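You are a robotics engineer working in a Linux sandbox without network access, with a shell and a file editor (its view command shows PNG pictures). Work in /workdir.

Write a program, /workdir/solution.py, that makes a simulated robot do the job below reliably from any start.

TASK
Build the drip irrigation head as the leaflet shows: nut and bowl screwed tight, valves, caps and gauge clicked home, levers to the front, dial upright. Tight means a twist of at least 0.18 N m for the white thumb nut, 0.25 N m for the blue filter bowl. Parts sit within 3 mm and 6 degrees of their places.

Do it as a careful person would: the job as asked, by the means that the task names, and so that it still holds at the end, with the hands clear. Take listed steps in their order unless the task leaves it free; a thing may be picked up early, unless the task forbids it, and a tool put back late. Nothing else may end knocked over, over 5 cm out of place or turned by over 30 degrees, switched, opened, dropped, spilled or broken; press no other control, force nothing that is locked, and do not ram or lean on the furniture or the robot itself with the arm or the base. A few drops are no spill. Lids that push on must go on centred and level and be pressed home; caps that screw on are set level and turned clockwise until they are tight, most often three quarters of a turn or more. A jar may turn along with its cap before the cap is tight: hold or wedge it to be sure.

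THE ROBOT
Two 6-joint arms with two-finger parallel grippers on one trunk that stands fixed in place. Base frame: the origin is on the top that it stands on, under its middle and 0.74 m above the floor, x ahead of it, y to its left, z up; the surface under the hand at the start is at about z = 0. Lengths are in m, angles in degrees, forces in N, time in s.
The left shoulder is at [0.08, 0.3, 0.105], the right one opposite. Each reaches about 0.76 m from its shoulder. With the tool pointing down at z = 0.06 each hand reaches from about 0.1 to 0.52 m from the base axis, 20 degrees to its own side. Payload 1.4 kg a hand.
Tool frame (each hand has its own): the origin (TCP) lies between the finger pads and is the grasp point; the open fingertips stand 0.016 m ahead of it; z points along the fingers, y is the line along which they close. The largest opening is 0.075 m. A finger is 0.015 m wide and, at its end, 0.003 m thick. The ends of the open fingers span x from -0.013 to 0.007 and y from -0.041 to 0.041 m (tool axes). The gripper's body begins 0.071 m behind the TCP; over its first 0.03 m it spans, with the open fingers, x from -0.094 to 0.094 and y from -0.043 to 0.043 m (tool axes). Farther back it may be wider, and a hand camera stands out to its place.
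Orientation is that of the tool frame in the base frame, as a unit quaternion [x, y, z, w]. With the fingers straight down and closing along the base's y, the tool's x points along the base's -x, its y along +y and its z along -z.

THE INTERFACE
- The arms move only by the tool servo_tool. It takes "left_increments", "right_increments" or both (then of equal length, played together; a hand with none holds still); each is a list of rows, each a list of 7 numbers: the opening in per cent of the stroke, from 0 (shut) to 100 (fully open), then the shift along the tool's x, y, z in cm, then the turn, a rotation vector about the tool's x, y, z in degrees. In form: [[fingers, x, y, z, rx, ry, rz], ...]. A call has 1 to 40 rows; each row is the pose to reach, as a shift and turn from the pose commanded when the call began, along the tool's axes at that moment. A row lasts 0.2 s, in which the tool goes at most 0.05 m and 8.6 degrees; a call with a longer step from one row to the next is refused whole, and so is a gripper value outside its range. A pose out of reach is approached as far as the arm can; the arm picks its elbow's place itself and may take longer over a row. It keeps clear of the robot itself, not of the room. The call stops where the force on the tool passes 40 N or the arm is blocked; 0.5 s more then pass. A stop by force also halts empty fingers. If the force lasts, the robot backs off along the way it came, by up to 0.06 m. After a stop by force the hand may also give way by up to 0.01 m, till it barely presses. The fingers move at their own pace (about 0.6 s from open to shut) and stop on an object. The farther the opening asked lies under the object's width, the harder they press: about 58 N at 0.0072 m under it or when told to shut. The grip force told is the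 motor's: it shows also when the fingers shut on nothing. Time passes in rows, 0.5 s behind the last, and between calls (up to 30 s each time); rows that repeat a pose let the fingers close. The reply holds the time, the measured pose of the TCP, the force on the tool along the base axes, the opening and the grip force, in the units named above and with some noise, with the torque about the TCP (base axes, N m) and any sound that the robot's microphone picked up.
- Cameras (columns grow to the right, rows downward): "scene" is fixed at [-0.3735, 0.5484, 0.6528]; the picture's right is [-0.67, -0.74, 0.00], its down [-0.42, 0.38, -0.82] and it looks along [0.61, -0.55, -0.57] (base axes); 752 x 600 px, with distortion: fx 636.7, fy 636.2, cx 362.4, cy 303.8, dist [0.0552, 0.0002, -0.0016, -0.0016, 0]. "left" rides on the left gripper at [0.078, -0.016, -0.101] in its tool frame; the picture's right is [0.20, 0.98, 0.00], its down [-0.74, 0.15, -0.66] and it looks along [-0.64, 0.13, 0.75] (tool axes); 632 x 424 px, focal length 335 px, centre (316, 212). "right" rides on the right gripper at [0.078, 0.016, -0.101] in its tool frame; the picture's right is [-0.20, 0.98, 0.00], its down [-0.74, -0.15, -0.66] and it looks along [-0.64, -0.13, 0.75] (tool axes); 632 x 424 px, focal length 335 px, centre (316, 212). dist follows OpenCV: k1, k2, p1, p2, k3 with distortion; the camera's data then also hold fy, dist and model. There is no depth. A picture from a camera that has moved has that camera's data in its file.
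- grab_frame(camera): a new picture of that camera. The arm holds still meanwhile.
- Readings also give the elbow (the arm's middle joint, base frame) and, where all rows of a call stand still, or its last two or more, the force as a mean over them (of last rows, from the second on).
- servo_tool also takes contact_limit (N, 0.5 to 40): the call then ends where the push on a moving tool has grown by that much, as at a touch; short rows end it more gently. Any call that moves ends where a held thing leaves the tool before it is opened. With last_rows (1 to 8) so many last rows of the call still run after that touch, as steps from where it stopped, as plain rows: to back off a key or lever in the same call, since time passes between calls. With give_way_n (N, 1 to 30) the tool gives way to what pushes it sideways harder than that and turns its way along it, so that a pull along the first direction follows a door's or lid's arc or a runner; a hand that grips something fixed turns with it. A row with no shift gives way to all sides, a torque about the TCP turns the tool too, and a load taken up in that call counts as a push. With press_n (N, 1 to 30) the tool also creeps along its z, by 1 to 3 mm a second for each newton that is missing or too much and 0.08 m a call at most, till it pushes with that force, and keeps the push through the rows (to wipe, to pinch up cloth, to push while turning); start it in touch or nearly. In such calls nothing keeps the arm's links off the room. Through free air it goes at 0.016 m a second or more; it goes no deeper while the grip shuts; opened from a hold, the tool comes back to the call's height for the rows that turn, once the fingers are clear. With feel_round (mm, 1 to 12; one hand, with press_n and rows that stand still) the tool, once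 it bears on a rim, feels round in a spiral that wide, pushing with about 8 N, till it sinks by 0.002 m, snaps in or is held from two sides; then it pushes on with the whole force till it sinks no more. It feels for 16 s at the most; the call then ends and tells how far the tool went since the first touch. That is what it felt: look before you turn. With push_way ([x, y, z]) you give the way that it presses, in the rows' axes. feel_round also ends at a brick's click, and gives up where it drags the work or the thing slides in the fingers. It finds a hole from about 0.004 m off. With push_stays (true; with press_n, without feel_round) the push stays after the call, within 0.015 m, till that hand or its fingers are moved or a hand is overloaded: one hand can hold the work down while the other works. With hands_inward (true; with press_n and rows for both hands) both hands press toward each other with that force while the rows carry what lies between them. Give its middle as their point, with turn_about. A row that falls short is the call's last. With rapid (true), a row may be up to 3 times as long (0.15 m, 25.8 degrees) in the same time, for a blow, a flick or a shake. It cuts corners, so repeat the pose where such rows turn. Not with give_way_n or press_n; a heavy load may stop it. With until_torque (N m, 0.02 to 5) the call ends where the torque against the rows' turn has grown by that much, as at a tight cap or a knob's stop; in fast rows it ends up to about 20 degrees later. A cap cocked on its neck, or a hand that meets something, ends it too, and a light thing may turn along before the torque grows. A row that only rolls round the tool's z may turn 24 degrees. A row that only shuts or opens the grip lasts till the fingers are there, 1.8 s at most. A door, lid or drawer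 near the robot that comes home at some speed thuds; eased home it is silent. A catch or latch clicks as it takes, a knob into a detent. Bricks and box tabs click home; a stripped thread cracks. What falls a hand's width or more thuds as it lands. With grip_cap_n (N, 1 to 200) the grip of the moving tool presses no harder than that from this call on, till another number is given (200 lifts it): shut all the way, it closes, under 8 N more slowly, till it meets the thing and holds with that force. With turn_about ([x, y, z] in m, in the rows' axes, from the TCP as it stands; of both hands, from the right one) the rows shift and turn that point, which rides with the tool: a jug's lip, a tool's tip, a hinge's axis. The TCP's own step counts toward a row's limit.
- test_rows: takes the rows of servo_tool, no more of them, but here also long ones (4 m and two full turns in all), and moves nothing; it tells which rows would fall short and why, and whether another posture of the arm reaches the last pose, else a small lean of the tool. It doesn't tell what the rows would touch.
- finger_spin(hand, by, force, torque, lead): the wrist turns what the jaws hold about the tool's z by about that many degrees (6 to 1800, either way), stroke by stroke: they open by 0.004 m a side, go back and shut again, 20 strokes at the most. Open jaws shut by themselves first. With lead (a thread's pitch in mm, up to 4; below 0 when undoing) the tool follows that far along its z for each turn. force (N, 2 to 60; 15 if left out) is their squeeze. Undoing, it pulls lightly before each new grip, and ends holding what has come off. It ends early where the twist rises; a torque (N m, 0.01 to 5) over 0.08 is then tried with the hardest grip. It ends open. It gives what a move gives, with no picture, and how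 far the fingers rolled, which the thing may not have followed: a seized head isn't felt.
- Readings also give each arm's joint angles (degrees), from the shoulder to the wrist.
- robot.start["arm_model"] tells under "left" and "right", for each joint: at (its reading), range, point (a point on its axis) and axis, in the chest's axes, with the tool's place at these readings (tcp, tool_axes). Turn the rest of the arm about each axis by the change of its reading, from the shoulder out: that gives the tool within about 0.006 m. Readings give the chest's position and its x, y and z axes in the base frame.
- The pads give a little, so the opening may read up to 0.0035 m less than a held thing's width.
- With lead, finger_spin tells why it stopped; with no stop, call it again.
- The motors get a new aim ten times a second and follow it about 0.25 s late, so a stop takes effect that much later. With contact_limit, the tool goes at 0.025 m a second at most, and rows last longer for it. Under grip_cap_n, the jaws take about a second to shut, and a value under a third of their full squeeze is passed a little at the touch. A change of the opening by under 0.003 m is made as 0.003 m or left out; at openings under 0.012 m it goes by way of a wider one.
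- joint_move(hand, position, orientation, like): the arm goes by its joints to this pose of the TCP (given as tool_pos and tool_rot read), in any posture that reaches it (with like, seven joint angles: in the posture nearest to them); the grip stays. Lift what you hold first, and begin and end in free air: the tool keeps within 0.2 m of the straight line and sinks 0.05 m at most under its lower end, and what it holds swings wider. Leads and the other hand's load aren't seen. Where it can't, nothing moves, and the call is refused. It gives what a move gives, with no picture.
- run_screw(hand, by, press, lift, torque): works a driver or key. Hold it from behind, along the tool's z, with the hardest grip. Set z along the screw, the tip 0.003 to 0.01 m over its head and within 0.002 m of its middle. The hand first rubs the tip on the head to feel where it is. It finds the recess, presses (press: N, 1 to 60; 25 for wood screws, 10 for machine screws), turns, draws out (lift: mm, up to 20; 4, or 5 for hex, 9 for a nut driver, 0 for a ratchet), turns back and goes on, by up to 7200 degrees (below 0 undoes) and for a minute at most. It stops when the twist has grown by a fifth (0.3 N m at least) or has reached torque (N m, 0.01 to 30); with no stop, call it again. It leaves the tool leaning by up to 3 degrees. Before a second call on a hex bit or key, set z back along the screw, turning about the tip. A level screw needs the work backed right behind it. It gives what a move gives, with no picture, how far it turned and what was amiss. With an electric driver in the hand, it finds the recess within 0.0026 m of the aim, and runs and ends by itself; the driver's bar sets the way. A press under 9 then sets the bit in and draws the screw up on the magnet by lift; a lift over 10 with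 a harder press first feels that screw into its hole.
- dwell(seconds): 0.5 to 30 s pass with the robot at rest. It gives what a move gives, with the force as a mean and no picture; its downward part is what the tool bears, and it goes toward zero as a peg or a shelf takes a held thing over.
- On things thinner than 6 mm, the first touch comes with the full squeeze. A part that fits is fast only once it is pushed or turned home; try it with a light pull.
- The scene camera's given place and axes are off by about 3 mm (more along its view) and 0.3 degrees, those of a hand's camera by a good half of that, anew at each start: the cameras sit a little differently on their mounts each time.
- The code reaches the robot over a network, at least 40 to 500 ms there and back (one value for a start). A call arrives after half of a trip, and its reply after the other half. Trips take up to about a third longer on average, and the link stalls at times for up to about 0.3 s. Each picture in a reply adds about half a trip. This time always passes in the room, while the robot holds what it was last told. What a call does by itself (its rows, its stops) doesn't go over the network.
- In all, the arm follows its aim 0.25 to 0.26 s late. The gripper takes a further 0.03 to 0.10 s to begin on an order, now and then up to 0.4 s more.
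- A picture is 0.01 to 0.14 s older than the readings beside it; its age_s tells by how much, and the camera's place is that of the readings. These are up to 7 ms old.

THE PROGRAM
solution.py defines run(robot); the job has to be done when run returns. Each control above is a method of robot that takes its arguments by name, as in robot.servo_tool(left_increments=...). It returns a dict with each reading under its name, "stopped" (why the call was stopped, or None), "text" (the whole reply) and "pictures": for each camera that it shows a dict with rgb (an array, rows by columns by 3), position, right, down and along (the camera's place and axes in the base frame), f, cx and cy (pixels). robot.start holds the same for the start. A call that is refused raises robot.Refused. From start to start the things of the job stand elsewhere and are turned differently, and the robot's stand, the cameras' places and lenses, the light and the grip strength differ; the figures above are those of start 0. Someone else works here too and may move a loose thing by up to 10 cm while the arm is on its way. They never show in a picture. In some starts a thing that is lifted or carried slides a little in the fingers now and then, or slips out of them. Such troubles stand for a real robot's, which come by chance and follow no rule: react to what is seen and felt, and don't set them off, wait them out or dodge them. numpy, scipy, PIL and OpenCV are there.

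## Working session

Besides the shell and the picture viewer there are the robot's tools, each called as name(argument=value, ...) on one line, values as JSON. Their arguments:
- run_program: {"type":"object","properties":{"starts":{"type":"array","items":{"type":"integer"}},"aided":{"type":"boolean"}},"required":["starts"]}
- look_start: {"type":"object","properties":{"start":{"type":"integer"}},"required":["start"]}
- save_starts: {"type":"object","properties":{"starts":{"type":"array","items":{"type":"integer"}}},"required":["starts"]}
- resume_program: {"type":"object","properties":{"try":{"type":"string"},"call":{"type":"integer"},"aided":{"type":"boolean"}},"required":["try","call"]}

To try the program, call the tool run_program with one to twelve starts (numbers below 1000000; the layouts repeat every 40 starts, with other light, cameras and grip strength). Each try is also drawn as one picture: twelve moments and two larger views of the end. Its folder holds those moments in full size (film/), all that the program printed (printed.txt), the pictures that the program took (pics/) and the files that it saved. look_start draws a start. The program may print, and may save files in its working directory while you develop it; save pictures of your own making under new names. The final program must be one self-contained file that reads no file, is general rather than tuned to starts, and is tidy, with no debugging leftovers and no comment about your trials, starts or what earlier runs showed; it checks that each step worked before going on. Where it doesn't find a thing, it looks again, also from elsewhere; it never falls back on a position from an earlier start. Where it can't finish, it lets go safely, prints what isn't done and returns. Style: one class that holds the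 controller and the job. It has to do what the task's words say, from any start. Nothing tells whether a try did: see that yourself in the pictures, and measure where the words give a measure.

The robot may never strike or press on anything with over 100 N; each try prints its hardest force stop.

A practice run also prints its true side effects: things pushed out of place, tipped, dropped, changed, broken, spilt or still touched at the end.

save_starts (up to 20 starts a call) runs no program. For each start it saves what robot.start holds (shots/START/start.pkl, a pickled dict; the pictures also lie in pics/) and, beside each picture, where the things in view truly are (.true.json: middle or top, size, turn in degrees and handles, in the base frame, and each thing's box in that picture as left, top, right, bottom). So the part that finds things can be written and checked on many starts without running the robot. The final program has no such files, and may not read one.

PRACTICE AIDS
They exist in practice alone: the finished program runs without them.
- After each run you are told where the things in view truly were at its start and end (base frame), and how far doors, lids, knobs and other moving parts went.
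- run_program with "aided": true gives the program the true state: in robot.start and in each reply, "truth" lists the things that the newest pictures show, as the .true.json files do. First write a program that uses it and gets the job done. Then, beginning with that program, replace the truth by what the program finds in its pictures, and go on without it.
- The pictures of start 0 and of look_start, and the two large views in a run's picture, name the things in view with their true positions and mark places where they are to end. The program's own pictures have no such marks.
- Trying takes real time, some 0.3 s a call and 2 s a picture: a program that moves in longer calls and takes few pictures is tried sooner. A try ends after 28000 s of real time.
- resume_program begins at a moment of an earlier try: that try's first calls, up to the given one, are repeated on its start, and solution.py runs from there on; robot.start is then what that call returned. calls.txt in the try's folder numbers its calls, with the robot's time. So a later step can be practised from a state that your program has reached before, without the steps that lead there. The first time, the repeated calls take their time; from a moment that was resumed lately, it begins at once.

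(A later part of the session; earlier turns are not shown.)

```bash
cd /workdir && ls && ls src dev v | head -150 && wc -l src/*
```

```text
dev
kin.py
mont.py
pics
runs
shots
solution.py
src
src_bak_025
src_bak_026
src_bak_027
src_bak_031
src_bak_032
src_bak_034
src_bak_035
src_bak_037
start0
tab.py
v
dev:
D1.pkl
D2.pkl
an1.py
an2.py
an3.py
at.py
ba.py
ba2.py
barbs.pkl
barbset.py
barbt.py
base0.py
bind.py
brief.py
build.py
calls.py
cands.py
cramped.py
crop.py
data.py
dbg1.py
det.py
detpic.py
drift.py
drops.py
e10.py
e11.py
e12.py
e13.py
e14.py
e15.py
e16.py
e17.py
e2.py
e3.py
e4.py
e5.py
e6.py
e7.py
e8.py
e9.py
fal.py
fell.py
fp.py
geo.py
held.pkl
held.py
items1.pkl
lastpics.py
lib.py
loadev.py
loadset.py
logger.py
mk0.sh
moved.py
names.py
old_tail.txt
ov.py
plan_test.py
pm.py
pp.py
raw.py
replay.py
selfd.py
selffit.py
selffit2.py
short.py
short2.py
show.py
slips.py
src_old
state.py
sum.py
t.py
util.py
vyaw.py
when.py
why.py
x_common.py
x_dev.py
x_starts.py
yaws.py

src:
00_head.py
10_models.py
20_vision.py
25_find.py
26_parts.py
30_arm.py
40_job.py
50_plan.py
60_do.py
90_run.py

v:
a.png
b.png
final_035.py
m0.png
m1.png
m2.png
z.png
   104 src/00_head.py
   198 src/10_models.py
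   281 src/20_vision.py
    73 src/25_find.py
   283 src/26_parts.py
   246 src/30_arm.py
   589 src/40_job.py
   183 src/50_plan.py
   514 src/60_do.py
     4 src/90_run.py
  2475 total
```

```bash
cd /workdir && cat src/40_job* && cat src/60_do*
```

```text
# ---------------------------------------------------------------- the controller and the job

class Trouble(Exception):
    """A step that did not work."""


class Assembler:
    """Drives both arms, keeps a picture of the bench and works through the leaflet."""

    def __init__(self, robot):
        self.robot = robot
        self.random = np.random.default_rng(1)
        self.arms = [self.make_arm("left", 1), self.make_arm("right", -1)]
        self.bench = None
        self.leaflet = joined()
        self.seats = []
        self.parts = []
        self.grasps = {kind.name: grasps_of(kind) for kind in KINDS}
        self.busy = self.arms[0]
        self.last_seen = None
        self.fallen = None
        self.trying = None
        self.failed = []
        self.places_used = []
        self.snaps = 0
        self.read(robot.start)
        for arm in self.arms:
            arm.aim, arm.home = arm.q.copy(), arm.q.copy()

    # ------------------------------------------------------------ readings and the arms' true places

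    def make_arm(self, name, side):
        start = self.robot.start
        shoulder = np.array(start["arm_model"][name]["point"])
        base = np.array(start["chest position"]) + np.r_[shoulder[0, :2], shoulder[1, 2]]
        tool = pose(start[name + "_tool_pos"], Rotation.from_quat(start[name + "_tool_rot"]).as_matrix())
        view = make_view(start["pictures"][name])
        view.screens = hand_screens(tool, STROKE)
        view.window = cv2.erode(np.uint8(~hidden_by(view, joined())), np.ones((41, 41)), borderValue=0)
        return SimpleNamespace(
            name=name, side=side, base=base, mount=inverse(tool) @ view.pose, first_view=view,
            errors=np.zeros(len(ERROR_SPREAD)), doubt=spread(ERROR_SPREAD), sightings=[], local=None,
            q=None, aim=None, home=None, lags=np.outer([-1, 1], FRICTION), way=np.zeros(6), play=np.zeros(6),
            astray=False, gap=STROKE, opening=STROKE, load=None)

    def read(self, reply):
        """Takes in the readings; the tool's pose refines the coarser joint angles."""
        weights = np.r_[[1 / (0.1 * MM)] * 3, [1 / (0.06 * DEG)] * 3]
        for arm in self.arms:
            angles = np.delete(reply[arm.name + "_joint angles"], 2) - np.array([0, 0, 0, 0, 90, 0])
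            q = angles * DEG * [-arm.side, 1, 1, 1, -arm.side, -arm.side]
            tool = pose(reply[arm.name + "_tool_pos"], Rotation.from_quat(reply[arm.name + "_tool_rot"]).as_matrix())
            slopes = weights[:, None] * jacobian(arm.base, q)
            miss = weights * twist_between(forward(arm.base, q)[0], tool)
            q = q + np.linalg.solve(slopes.T @ slopes + np.eye(6) / (0.035 * DEG) ** 2, slopes.T @ miss)
            if arm.q is not None:
                arm.play = np.clip(arm.play + (q - arm.q) / BACKLASH, -1, 1)
            arm.q, arm.gap = q, reply[arm.name + "_finger_gap"]
            arm.force = np.array(reply[arm.name + "_ft_force"])  # dev
            arm.push, arm.twist = reply[arm.name + "_ft_force"][2], reply[arm.name + "_wrist_torque"][2]
        self.snaps += "snap" in str(reply.get("heard"))
        self.truth = reply.get("truth")  # dev
        return reply

    def versus(self, kind, p):  # dev
        return versus(self, kind, p)  # dev
  # dev
    @staticmethod
    def correction(arm, q):
        """The change of frame from the plain model to the truth, with what the last picture has added."""
        stand = motion(arm.base, arm.errors[24:30])
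        if arm.local is None:
            return stand
        away = length((np.reshape(q, (-1, 6))[0] - arm.local.q) * [1.5, 1.5, 1.5, 1, 1, 1])
        return motion(arm.local.pivot, arm.local.twist * np.exp(-(away / 0.9) ** 2)) @ stand

    def tool_of(self, arm, q=None):
        """Where the tool truly is, now or at those joint readings."""
        q = arm.q if q is None else q
        return self.correction(arm, q) @ forward(arm.base, true_angles(arm.errors, q, arm.play))[0]

    def angles_for(self, arm, tools):
        """The joint readings at which the tool truly is at those poses."""
        q = backward(arm.base, tools)
        for _ in range(2):
            plain = backward(arm.base, inverse(self.correction(arm, q)) @ tools)
            q = plain - (true_angles(arm.errors, q, arm.play) - q)
        return q

    # ------------------------------------------------------------ room to move

    def other(self, arm):
        return self.arms[arm is self.arms[0]]

    def frame(self):
        """The robot's mast and the feet of its arms. They stand as far off as the hands are in their first posture."""
        shift = np.mean([self.tool_of(arm, arm.home) - forward(arm.base, arm.home)[0] for arm in self.arms], 0)[:3, 3]
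        feet = [placed(ARM_FOOT, pose(arm.base * [1, 1, 0])) for arm in self.arms]
        return placed(joined(MAST, *feet), pose(shift * [1, 1, 0]))

    @staticmethod
    def arm_solids(arm, q):
        """The arm's links and then its hand."""
        stand = motion(arm.base, arm.errors[24:30])
        tool, points, _ = forward(arm.base, true_angles(arm.errors, q, arm.play))
        links = [beam(points[k] - 0.04 * unit(points[k + 1] - points[k]),
                      points[k + 1] + 0.04 * unit(points[k + 1] - points[k]), radius)
                 for k, radius in ((1, 52), (2, 60), (3, 62))]
        return placed(joined(*links, placed(HAND, tool)), stand)

    def fixed_solids(self):
        fitted = [placed(part.kind.shape, part.pose) for part in self.parts if part.fitted]
        return joined(placed(FIXTURES, self.bench), *fitted)

    def loose_parts(self, kind=None):
        return [part for part in self.parts if not part.fitted and (kind is None or part.kind is kind)]

    def loose_solids(self, but=None):
        return joined(*[placed(part.kind.shape, part.pose) for part in self.loose_parts() if part is not but])

    def obstacles(self, arm, but=None, parked=False):
        """All that the arm has to keep clear of, with the other arm where it is or as it is when parked."""
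        other = self.other(arm)
        things = joined() if self.bench is None else joined(self.fixed_solids(), self.loose_solids(but), self.leaflet)
        return joined(things, self.frame(), self.arm_solids(other, parked_posture(other) if parked else other.q))

    def rooms(self, arm, q, solids, gap, load=None, floor=0.0):
        """Distance from each ball of the arm, in each of the postures, to the solids, the bench and itself.

        The last column holds the room that the robot's own guard leaves.
        """
        q = np.reshape(q, (-1, 6))
        tools, points, _ = forward(arm.base, true_angles(arm.errors, q, arm.play))
        stand = motion(arm.base, arm.errors[24:30])
        hand = hand_balls(gap, arm.side) if load is None else np.vstack([hand_balls(gap, arm.side), load])
        links, link_radii = link_balls(apply(stand, points))
        centres = np.concatenate([apply(stand @ tools, hand[:, :3]), links], 1)
        room = distance_to(solids, centres.reshape(-1, 3)).reshape(centres.shape[:2])
        room = np.minimum(room, centres[..., 2] - floor)
        upper = apply(stand, points[:, 1]), apply(stand, points[:, 2])
        room[:, :len(hand)] = np.minimum(room[:, :len(hand)], distance_to_line(*upper, centres[:, :len(hand)]) - 0.03)
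        return np.c_[room - np.r_[hand[:, 3], link_radii], guard_room(arm, self.other(arm), q, gap)]

    def route(self, arm, goal):
        """Postures that lead to the goal through free air, if possible high over all that stands on the bench."""
        solids = self.obstacles(arm)
        load = None if arm.load is None else load_balls(arm.load.kind, arm.load.grasp)
        gap = max(arm.gap, arm.opening)
        ends = np.array([arm.q, goal])
        end_room = self.rooms(arm, ends, solids, gap, load, 0.03).min(1)
        end_points = forward(arm.base, ends)[0][:, :3, 3]

        def shortfall(path):
            corners = np.array([arm.q] + path)
            steps = np.concatenate([np.linspace(a, b, 2 + int(np.abs(b - a).max() / (2.5 * DEG)))
                                    for a, b in zip(corners, corners[1:])])
            points = forward(arm.base, steps)[0][:, :3, 3]
            away = points[:, None] - end_points
            wanted = np.minimum((end_room - 0.002 + 0.2 * length(away)).min(1), 0.025)
            height = np.minimum((end_points[:, 2] - 0.015 + length(away[..., :2])).min(1), 0.17)
            return max((wanted - self.rooms(arm, steps, solids, gap, load, 0.03).min(1)).max(),
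                       0.02 * (height - points[:, 2]).max())

        paths = [[goal]] + [[raised(arm.q, a * DEG), raised(goal, b * DEG), goal] for a, b in
                            ((8, 8), (18, 18), (8, 25), (25, 8), (30, 30), (45, 45))]
        for _ in range(40):
            vias = [raised(q, self.random.uniform(0, 45) * DEG) + self.random.normal(0, 15 * DEG, 6) for q in ends]
            paths.append([*np.clip(vias, *EASY_RANGE), goal])
        least = np.inf, None
        for path in paths:
            missing = shortfall(path)
            if missing <= 0:
                return path
            least = min(least, (missing, path), key=lambda pair: pair[0])
        if least[0] > 0.01:
            raise Trouble("there is no free way for the %s arm" % arm.name)
        return least[1]

    # ------------------------------------------------------------ moving

    def order(self, control, **arguments):
        try:
            return self.read(getattr(self.robot, control)(**arguments))
        except self.robot.Refused as refusal:
            raise Trouble("the robot refused a move (%s)" % refusal) from refusal

    def drive(self, arm, aims, pace=1.0, hold=1, **options):
        """Plays joint aims as rows of the tool, and returns the last reply."""
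        steps, last = [], arm.aim
        for aim in np.clip(aims, LOWEST - 0.8 * DEG, HIGHEST + 0.8 * DEG):
            tools = forward(arm.base, np.linspace(last, aim, 9))[0]
            twists = twist_between(tools[:-1], tools[1:])
            rows = 8 * max(length(twists[:, :3]).max() / 0.044, length(twists[:, 3:]).max() / (8 * DEG))
            steps += list(np.linspace(last, aim, 2 + int(rows / pace))[1:])
            last = aim
        steps += [last] * hold
        for first in range(0, len(steps), 40):
            chunk = np.array(steps[first:first + 40])
            moves = inverse(forward(arm.base, arm.aim)[0]) @ forward(arm.base, chunk)[0]
            rows = np.c_[np.full(len(chunk), 100 * arm.opening / STROKE), moves[:, :3, 3] * 100,
                         turn_vector(moves[:, :3, :3]) / DEG]
            reply = self.order("servo_tool", **{arm.name + "_increments": rows.tolist()}, **options)
            arm.aim = chunk[-1]
            self.robot.note("aim", arm=arm.name, aim=arm.aim, q=arm.q, way=arm.way)  # dev
            if reply["stopped"] or reply.get("heard"): print("    !", reply["t"], reply["stopped"], reply.get("heard"), arm.force)  # dev
            short = "out of reach" in reply["text"]
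            if reply["stopped"] or short:
                arm.aim, arm.way, arm.astray = arm.q.copy(), np.zeros(6), True
            if arm.load is not None and arm.gap < min(0.4 * arm.load.gap, 0.006):
                name, arm.load, self.last_seen = arm.load.kind.name, None, self.tool_of(arm)[:3, 3] * [1, 1, 0]
                raise Trouble("the %s slipped out of the fingers" % name)
            if reply["stopped"]:
                break
            if short:
                self.failed += [self.trying] * 2 * (self.trying is not None)
                self.resume_control(arm)
                raise Trouble("the %s arm fell short" % arm.name)
        return reply

    def follow(self, arm, path, pace=1.0, hold=1, touching=False, **options):
        """Goes through the postures, leading each joint by as much as its friction holds it back.

        A lead changes in a row of its own, except where the robot takes the way of a turn from the rows.
        """
        aims, start, last, lead, turned_at = [], arm.q, arm.q, arm.aim - arm.q, arm.q
        for q in path:
            moving = np.abs(q - last) > 0.03 * DEG
            way = np.where(moving, np.sign(q - last), arm.way)
            turned_at = np.where(way != arm.way, last, turned_at)
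            new_lead = np.where(moving, np.where(way > 0, arm.lags[1], arm.lags[0]), lead)
            if np.abs(q - last).max() < 15 * DEG and np.abs(new_lead - lead).max() > 0.4 * DEG and not options:
                aims.append(last + new_lead)
            aims.append(q + new_lead)
            last, lead, arm.way = q, new_lead, way
        reply = self.drive(arm, aims, pace, hold, **options)
        moved = (arm.q - turned_at) * arm.way
        arm.play = np.where(moved > 2 * BACKLASH, arm.way, arm.play)
        if not touching and not reply["stopped"]:
            lag = np.clip((arm.aim - arm.q) * arm.way, 0.2 * FRICTION, 2.6 * FRICTION) * arm.way
            running = moved > np.where(turned_at == start, 0.25, 3) * DEG
            for row, sign in enumerate((-1, 1)):
                learnt = (arm.way == sign) & (running | (np.abs(lag) > np.abs(arm.lags[row])))
                arm.lags[row] = np.where(learnt, lag, arm.lags[row])
        return reply

    def travel(self, arm, goal, opening=None):
        """Goes to that posture through free air. Fingers that are to open wider are first drawn clear."""
        if opening is not None:
            gaps = np.arange(opening, arm.gap, -0.004)
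            if any(self.rooms(arm, arm.q, self.obstacles(arm), gap).min() < 0.004 for gap in gaps):
                self.draw_back(arm)
            arm.opening = opening
        self.resume_control(arm)
        reply = self.follow(arm, self.route(arm, goal), hold=2)
        if reply["stopped"] or np.abs(arm.q - goal).max() > 8 * DEG:
            raise Trouble("the %s arm was held up on its way" % arm.name)
        self.resume_control(arm)

    def line_to(self, arm, goal, point, start=None):
        """Postures that take the tool's point straight to where the goal has it."""
        start = (self.tool_of(arm) if start is None else start) @ pose(point)
        twist = twist_between(start, goal @ pose(point))
        count = 1 + int(max(length(twist[:3]) / 0.012, length(twist[3:]) / (4 * DEG)))
        return [self.leaning(arm, nudged(start, twist * (k + 1) / count) @ pose(-point), point) for k in range(count)]

    def glide(self, arm, goal, point=PADS, pace=0.35, touching=False):
        reply = self.follow(arm, self.line_to(arm, goal, point), pace, 2, touching)
        if reply["stopped"] and not touching:
            raise Trouble("the %s hand ran into something" % arm.name)

    def with_elbow_still(self, arm, q, point, place):
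        """The posture near q that has the tool's point at that place.

        A joint at rest sticks and then jumps. With the elbow still, these jumps don't throw the tool aside.
        """
        q = q.copy()
        for _ in range(3):
< truncated lines 280-828 >
...load.grasp[:3, 3]
        if not place.rims:
            self.approach(arm, self.holding_at(arm, target), foot, 0.008, 1.5 * MM)
            self.sink(arm, foot, target[:3, 3] - 0.003 * Z)
        for press in (0.002, 0.006, 0.012):
            print("  down", twist_between(target, self.tool_of(arm) @ arm.load.grasp) / UNITS, arm.push, self.versus(arm.load.kind, target))  # dev
            if self.foot_of(arm)[2] < height + (0.0015 if place.rims else 0.0028):
                return
            self.glide(arm, self.holding_at(arm, target, height - press), foot, touching=True)
        allowed = 0.004 if place.rims or place.final else 0.011 * (1 + arm.load.troubles)
        if self.foot_of(arm)[2] > height + allowed:
            raise Trouble("the %s does not come down to its place" % arm.load.kind.name)

    def push_home(self, arm):
        """Pushes the load down, ever harder, until it clicks."""
        rest = arm.aim
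        for force in range(8, 45, 4):
            if self.snaps or self.press(arm, rest, arm.load.grasp[:3, 3], force)["stopped"]:
                break
        print("  pushed", force, arm.force, self.foot_of(arm) / MM, self.versus(arm.load.kind, self.tool_of(arm) @ arm.load.grasp))  # dev
        self.drive(arm, [rest], 0.25)
        if not self.snaps:
            raise Trouble("the %s did not click home" % arm.load.kind.name)

    def press_ring(self, part, seat):
        """Presses down the ring where it hangs cocked on the neck.

        While its high side stands over the neck, both fingertips tip that side down and draw it off the neck's top.
        Once it is all round the neck, they take the neck between them and push the ring to the shoulder.
        """
        high = np.arctan2(-part.pose[1, 2], -part.pose[0, 2])
        steep = part.pose[2, 2] < np.cos(19 * DEG)
        gap, radius, across, depth = (0.03, 0.017, 0, 0.07) if steep else (0.053, 0, 90, 0.057)
        spot = make_place(RING, pose(seat.pose[:3, 3] * [1, 1, 0] + radius * heading(high) + depth * Z))
        spins, tilts = lattice(high + (across + np.array([0, 12, -12, 180, 192, 168])) * DEG,
                               np.arange(168, 193, 6) * DEG).T
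        ways = pose(axes=about(2, spins) @ about(1, tilts)) @ pose(-TIPS)
        costs = np.array([self.grasp_costs(arm, part, spot, ways) + self.turn_away(arm, spot.pose @ ways, False)
                          + 2 * np.abs(np.sin(spins - high - across * DEG)) for arm in self.arms])
        if not np.isfinite(costs.min()):
            raise Trouble("neither hand can press the ring down")
        side, best = np.unravel_index(costs.argmin(), costs.shape)
        arm, tool = self.arms[side], spot.pose @ ways[best]
        self.take_over(arm)
        self.trying = tool
        self.travel(arm, self.leaning(arm, shifted(tool, (0.155 - depth) * Z), TIPS), gap)
        self.look(arm)
        self.approach(arm, tool, TIPS, (0.088 if steep else 0.08) - depth, 0.8 * MM)
        drawn = shifted(tool, 0.01 * steep * heading(high))
        path = self.line_to(arm, tool, TIPS) + self.line_to(arm, drawn, TIPS, tool)
        self.follow(arm, path, 0.1, 2, touching=True)
        print("  ring pressed", arm.name, steep, twist_between(tool, self.tool_of(arm)) / UNITS, arm.force, self.versus(RING, seat.pose))  # dev
        if not steep and apply(self.tool_of(arm), TIPS)[2] > depth + 0.006:
            self.press(arm, arm.aim, TIPS, 6)
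            print("  harder", twist_between(tool, self.tool_of(arm)) / UNITS, arm.force, self.versus(RING, seat.pose))  # dev
        self.relax(arm)

    # ------------------------------------------------------------ screwing

    def best_stroke(self, part, seat):
        """The arm that can turn the part farthest at a time, and its tool poses along that stroke."""
        tilts = np.array([0, 8, -8, 16, -16, 24, -24]) * DEG
        grasps = pose(seat.thread.grip * Z, about(2, -SPINS)[:, None] @ about(1, np.pi - tilts)) @ pose(-PADS)
        place = make_place(part.kind, seat.loose.pose)
        place.rise, strokes = -0.005, []
        for arm in self.arms:
            costs = self.grasp_costs(arm, part, place, grasps)
            for first, tilt in np.argwhere(np.isfinite(costs)):
                spins = np.roll(np.arange(len(SPINS)), -first)
                spins = spins[:np.argmin(np.isfinite(costs[spins, tilt]))]
                merit = len(spins) - 0.25 * costs[spins, tilt].sum() - abs(tilts[tilt]) / (5 * DEG)
                if len(spins) > 3:
                    strokes.append((merit, arm, place.pose @ grasps[spins, tilt]))
        if not strokes:
            raise Trouble("neither hand can turn the %s" % part.kind.name)
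        return max(strokes, key=lambda stroke: stroke[0])[1:]

    def withstands(self, arm, tool, axis, twist):
        """Turns the gripped part on in small steps, and tells whether it holds out against that twist."""
        held = 0
        for angle in np.arange(3, 25, 3) * DEG:
            self.follow(arm, [self.angles_for(arm, motion(axis, np.r_[0, 0, -0.003, -angle * Z]) @ tool)], 0.3, 2, True)
            print("  firm %.0f" % (angle / DEG), arm.twist, twist_between(tool, self.tool_of(arm)) / UNITS)  # dev
            held += arm.twist > twist
            if held == 2 or arm.twist > 1.3 * twist:
                return True
        return False

    def screw_tight(self, part, seat):
        """Turns the part clockwise, stroke by stroke, until it takes clearly more twist than it has to hold."""
        kind, thread = part.kind, seat.thread
        arm, tools = self.best_stroke(part, seat)
        at = door = int(np.abs(self.angles_for(arm, tools)[:, 5]).argmin())
        travel, step = seat.loose.pose[2, 3] - seat.pose[2, 3], thread.pitch / len(SPINS)
        sunk = np.clip(seat.loose.pose[2, 3] - part.pose[2, 3], 0, travel)
        opening, self.trying = min(kind.width + 0.015, STROKE), tools[door]
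        self.take_over(arm)
        self.travel(arm, self.leaning(arm, shifted(tools[door], (kind.height - thread.grip + 0.02) * Z), PADS), opening)
        self.look(arm)
        self.glide(arm, shifted(tools[door], -sunk * Z))
        print("  stroke", arm.name, len(tools), door, "lean %.0f" % (angle_between(tools[0, :3, 2], -Z) / DEG))  # dev
        twists, firm, tight = [], False, False
        for _ in range(int((travel + 3 * thread.pitch) / step / (len(tools) - 1)) + 4):
            stroke = shifted(tools, -min(sunk, travel) * Z)
            self.follow(arm, self.angles_for(arm, stroke[at::-1]), hold=2)
            self.trim(arm, PADS, apply(stroke[0], PADS), 1.2 * MM)
            force = np.interp((sunk - travel) / thread.pitch, (1, 3), (30, 58)) if firm else 22
            self.squeeze(arm, kind.width, force, kind.name)
            running = np.clip(np.median(twists), 0.04, 0.14) if twists else 0.1
            tight = firm and self.withstands(arm, self.tool_of(arm), seat.pose[:3, 3], running + 1.5 * thread.twist)
            if not tight:
                pace = 1.0 if sunk + len(tools) * step < travel - 0.2 * thread.pitch else 0.55
                path = self.angles_for(arm, shifted(stroke[1 + 2 * firm:], -0.004 * Z))
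                stopped = self.follow(arm, path, pace, 2, True, until_torque=0.16)["stopped"]
                twists.append(arm.twist)
            at = int(length(twist_between(self.tool_of(arm), stroke)[:, 3:]).argmin())
            sunk += at * step
            part.pose = shifted(seat.loose.pose, -min(sunk, travel) * Z)
            print("  stroke at %d sunk %.1f" % (at, sunk / MM), arm.twist, twist_between(stroke[at], self.tool_of(arm)) / UNITS, self.versus(kind, seat.pose))  # dev
            arm.opening = opening
            self.relax(arm, 3)
            if tight:
                break
            firm = bool(stopped) or twists[-1] > running + 0.12 or sunk > travel + 0.7 * thread.pitch
        self.follow(arm, self.angles_for(arm, stroke[np.linspace(at, door, abs(at - door) + 1, dtype=int)]), hold=2)
        self.glide(arm, shifted(stroke[door], max(kind.height - thread.grip + 0.02, 0.05) * Z))
        if not tight:
            raise Trouble("the %s does not come tight" % kind.name)

    # ------------------------------------------------------------ the job

    def tick_off(self, part, seat):
        part.pose, part.fitted, seat.done = turned_like(seat.pose, part.pose), True, True

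    def inspect_ring(self, arm, part, seat):
        """Looks how the ring lies round the neck, and ticks its seat off if it is down on the shoulder."""
        tool = self.tool_of(arm)
        self.glide(arm, shifted(tool, (0.17 - tool[2, 3]) * Z), touching=True)
        for _ in range(3):
            view = self.look_at(arm, seat.pose[:3, 3] + 0.01 * Z)
            others = self.surroundings(view, but=part)
            doubt = spread([0.7 * MM] * 3, [DEG] * 3)
            down = fit_model(view, RING.shape, shifted(seat.pose, MM * Z), doubt, others, 0, (3, 2, 2))
            fit = find_ring(view, [*(self.bench @ RING_ON_NECK), shifted(seat.pose, 0.02 * Z)], others)
            print("  ring %.2f %.2f n %d tilt %.0f high %.0f z %.1f" % (down.score, fit.score, fit.count, np.arccos(fit.pose[2, 2]) / DEG, np.arctan2(-fit.pose[1, 2], -fit.pose[0, 2]) / DEG, fit.pose[2, 3] / MM), self.versus(RING, seat.pose))  # dev
            if down.score > max(fit.score - 0.17, 0.5):
                return self.tick_off(part, seat)
            if fit.score > 0.55:
                part.pose = fit.pose
                return None
        self.forget(part)
        raise Trouble("the ring is not on the neck")

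    def inspect(self, view, part, seat):
        """Ticks the seat off if the view shows the part sitting there."""
        kind = part.kind
        doubt = spread(np.array([0.5, 0.5, 3]) * MM, np.array([2, 2, 0.01]) * DEG)
        others = self.surroundings(view, but=part)
        fit = best_fit(fit_model(view, kind.shape, shifted(seat.pose, rise * Z), doubt, others)
                       for rise in (0, 0.004, 0.008))
        miss = twist_between(seat.pose, fit.pose)
        print("  inspect %s score %.2f n %d" % (kind.name, fit.score, fit.count), miss / UNITS, self.versus(kind, seat.pose))  # dev
        if fit.score < 0.35 or length(miss[:3]) > 0.003:
            part.pose = part.pose if fit.score < 0.35 else fit.pose
            self.take_stock(view, seat.pose[:3, 3])
            raise Trouble("the %s does not sit right" % kind.name)
        self.tick_off(part, seat)

    def advance(self, seat):
        """Takes a part one move nearer to being fitted at the seat."""
        if self.busy.load is None:
            part = seat.part = self.choose_part(seat)
            away = length((part.pose - seat.pose)[:2, 3])
            set_on = away < 0.004 and self.on_seat(part, seat) and part.pose[2, 3] < seat.loose.pose[2, 3] + 0.003
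            if set_on and seat.thread:
                self.screw_tight(part, seat)
                return self.inspect(self.look(self.busy), part, seat)
            if set_on and part.kind is PACK:
                return self.inspect(self.look_at(self.busy, seat.pose[:3, 3]), part, seat)
            if part.kind is RING and away < 0.01:
                self.press_ring(part, seat)
                return self.inspect_ring(self.busy, part, seat)
            self.pick_up(part, self.reach_for(part, seat))
        arm, part = self.busy, self.busy.load
        if not self.deliver(arm).final or seat.thread:
            return
        if seat.final.pushed:
            self.tick_off(part, seat)
        elif part.kind is RING:
            self.inspect_ring(arm, part, seat)
        else:
            self.inspect(self.look(arm), part, seat)

    def deliver(self, arm):
        """Brings the load to its next place, and returns that place."""
        place, target = self.carry(arm)
        print("  to", "final" if place.final else "spare", target[:3, 3] / MM, "lean %.0f" % (angle_between(self.holding_at(arm, target)[:3, 2], -Z) / DEG))  # dev
        self.snaps = 0
        try:
            self.set_down(arm, place, target)
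        except Trouble:
            if arm.load is not None and place.rims:
                clear = self.holding_at(arm, target, target[2, 3] + place.rise)
                self.glide(arm, clear, arm.load.grasp[:3, 3], touching=True)
            raise
        self.let_go(arm, target)
        return place

    def back_off(self):
        """After a trouble, lifts the hand clear and notes its pose as one to avoid."""
        arm = self.busy
        self.fallen = next((seat.kind for seat in self.seats if not seat.done), None)
        if self.trying is not None:
            self.failed.append(self.trying)
        self.trying = None
        if arm.load is not None:
            arm.load.troubles += 1
            if arm.load.troubles > 1:
                self.send_aside(arm.load)
        elif arm.opening < 0.001:
            self.set_fingers(arm, max(arm.gap + 0.012, 0.02))
        if self.tool_of(arm)[2, 3] < 0.22:
            self.draw_back(arm)

    def persist(self, step, done, troubles):
        """Repeats the step until done() holds, backing off after each trouble; tells whether it came to that."""
        action = step
        for _ in range(2 * troubles + 12):
            try:
                if action is step and (done() or troubles <= 0):
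                    break
                action()
                action = step
            except Trouble as trouble:
                print("Trouble: %s." % trouble)
                troubles -= action is step
                action = self.back_off if action is step else step
        return done()

    def fill(self, seat):
        self.failed, self.places_used, self.last_seen, self.fallen = [], [], None, None
        if not self.persist(lambda: self.advance(seat), lambda: seat.done, 16):
            raise Trouble("the %s could not be fitted" % seat.kind.name)

    def prepare(self):
        self.find_bench()
        self.make_seats()
        for arm in self.arms:
            self.find_errors(arm)
        self.search(self.all_found)

    def clear_away(self):
        """Puts down what a hand still holds, and parks both arms."""
        def step():
            arm = self.busy
            if arm.load is not None:
                self.send_aside(arm.load)
                self.deliver(arm)
            self.take_over(self.other(arm))
            self.take_over(arm)

        def parked():
            return all(arm.load is None and np.abs(arm.q - parked_posture(arm)).max() <= 5 * DEG for arm in self.arms)

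        self.persist(step, parked, 4)

    def build(self):
        try:
            self.prepare()
            for seat in self.seats:
                self.fill(seat)
        except Trouble as trouble:
            print("Stopped: %s." % trouble)
        self.clear_away()
        left = [seat.kind.name for seat in self.seats if not seat.done] if self.seats else ["all parts"]
        print("Not fitted: %s." % ", ".join(left) if left else "The head is built.")
```

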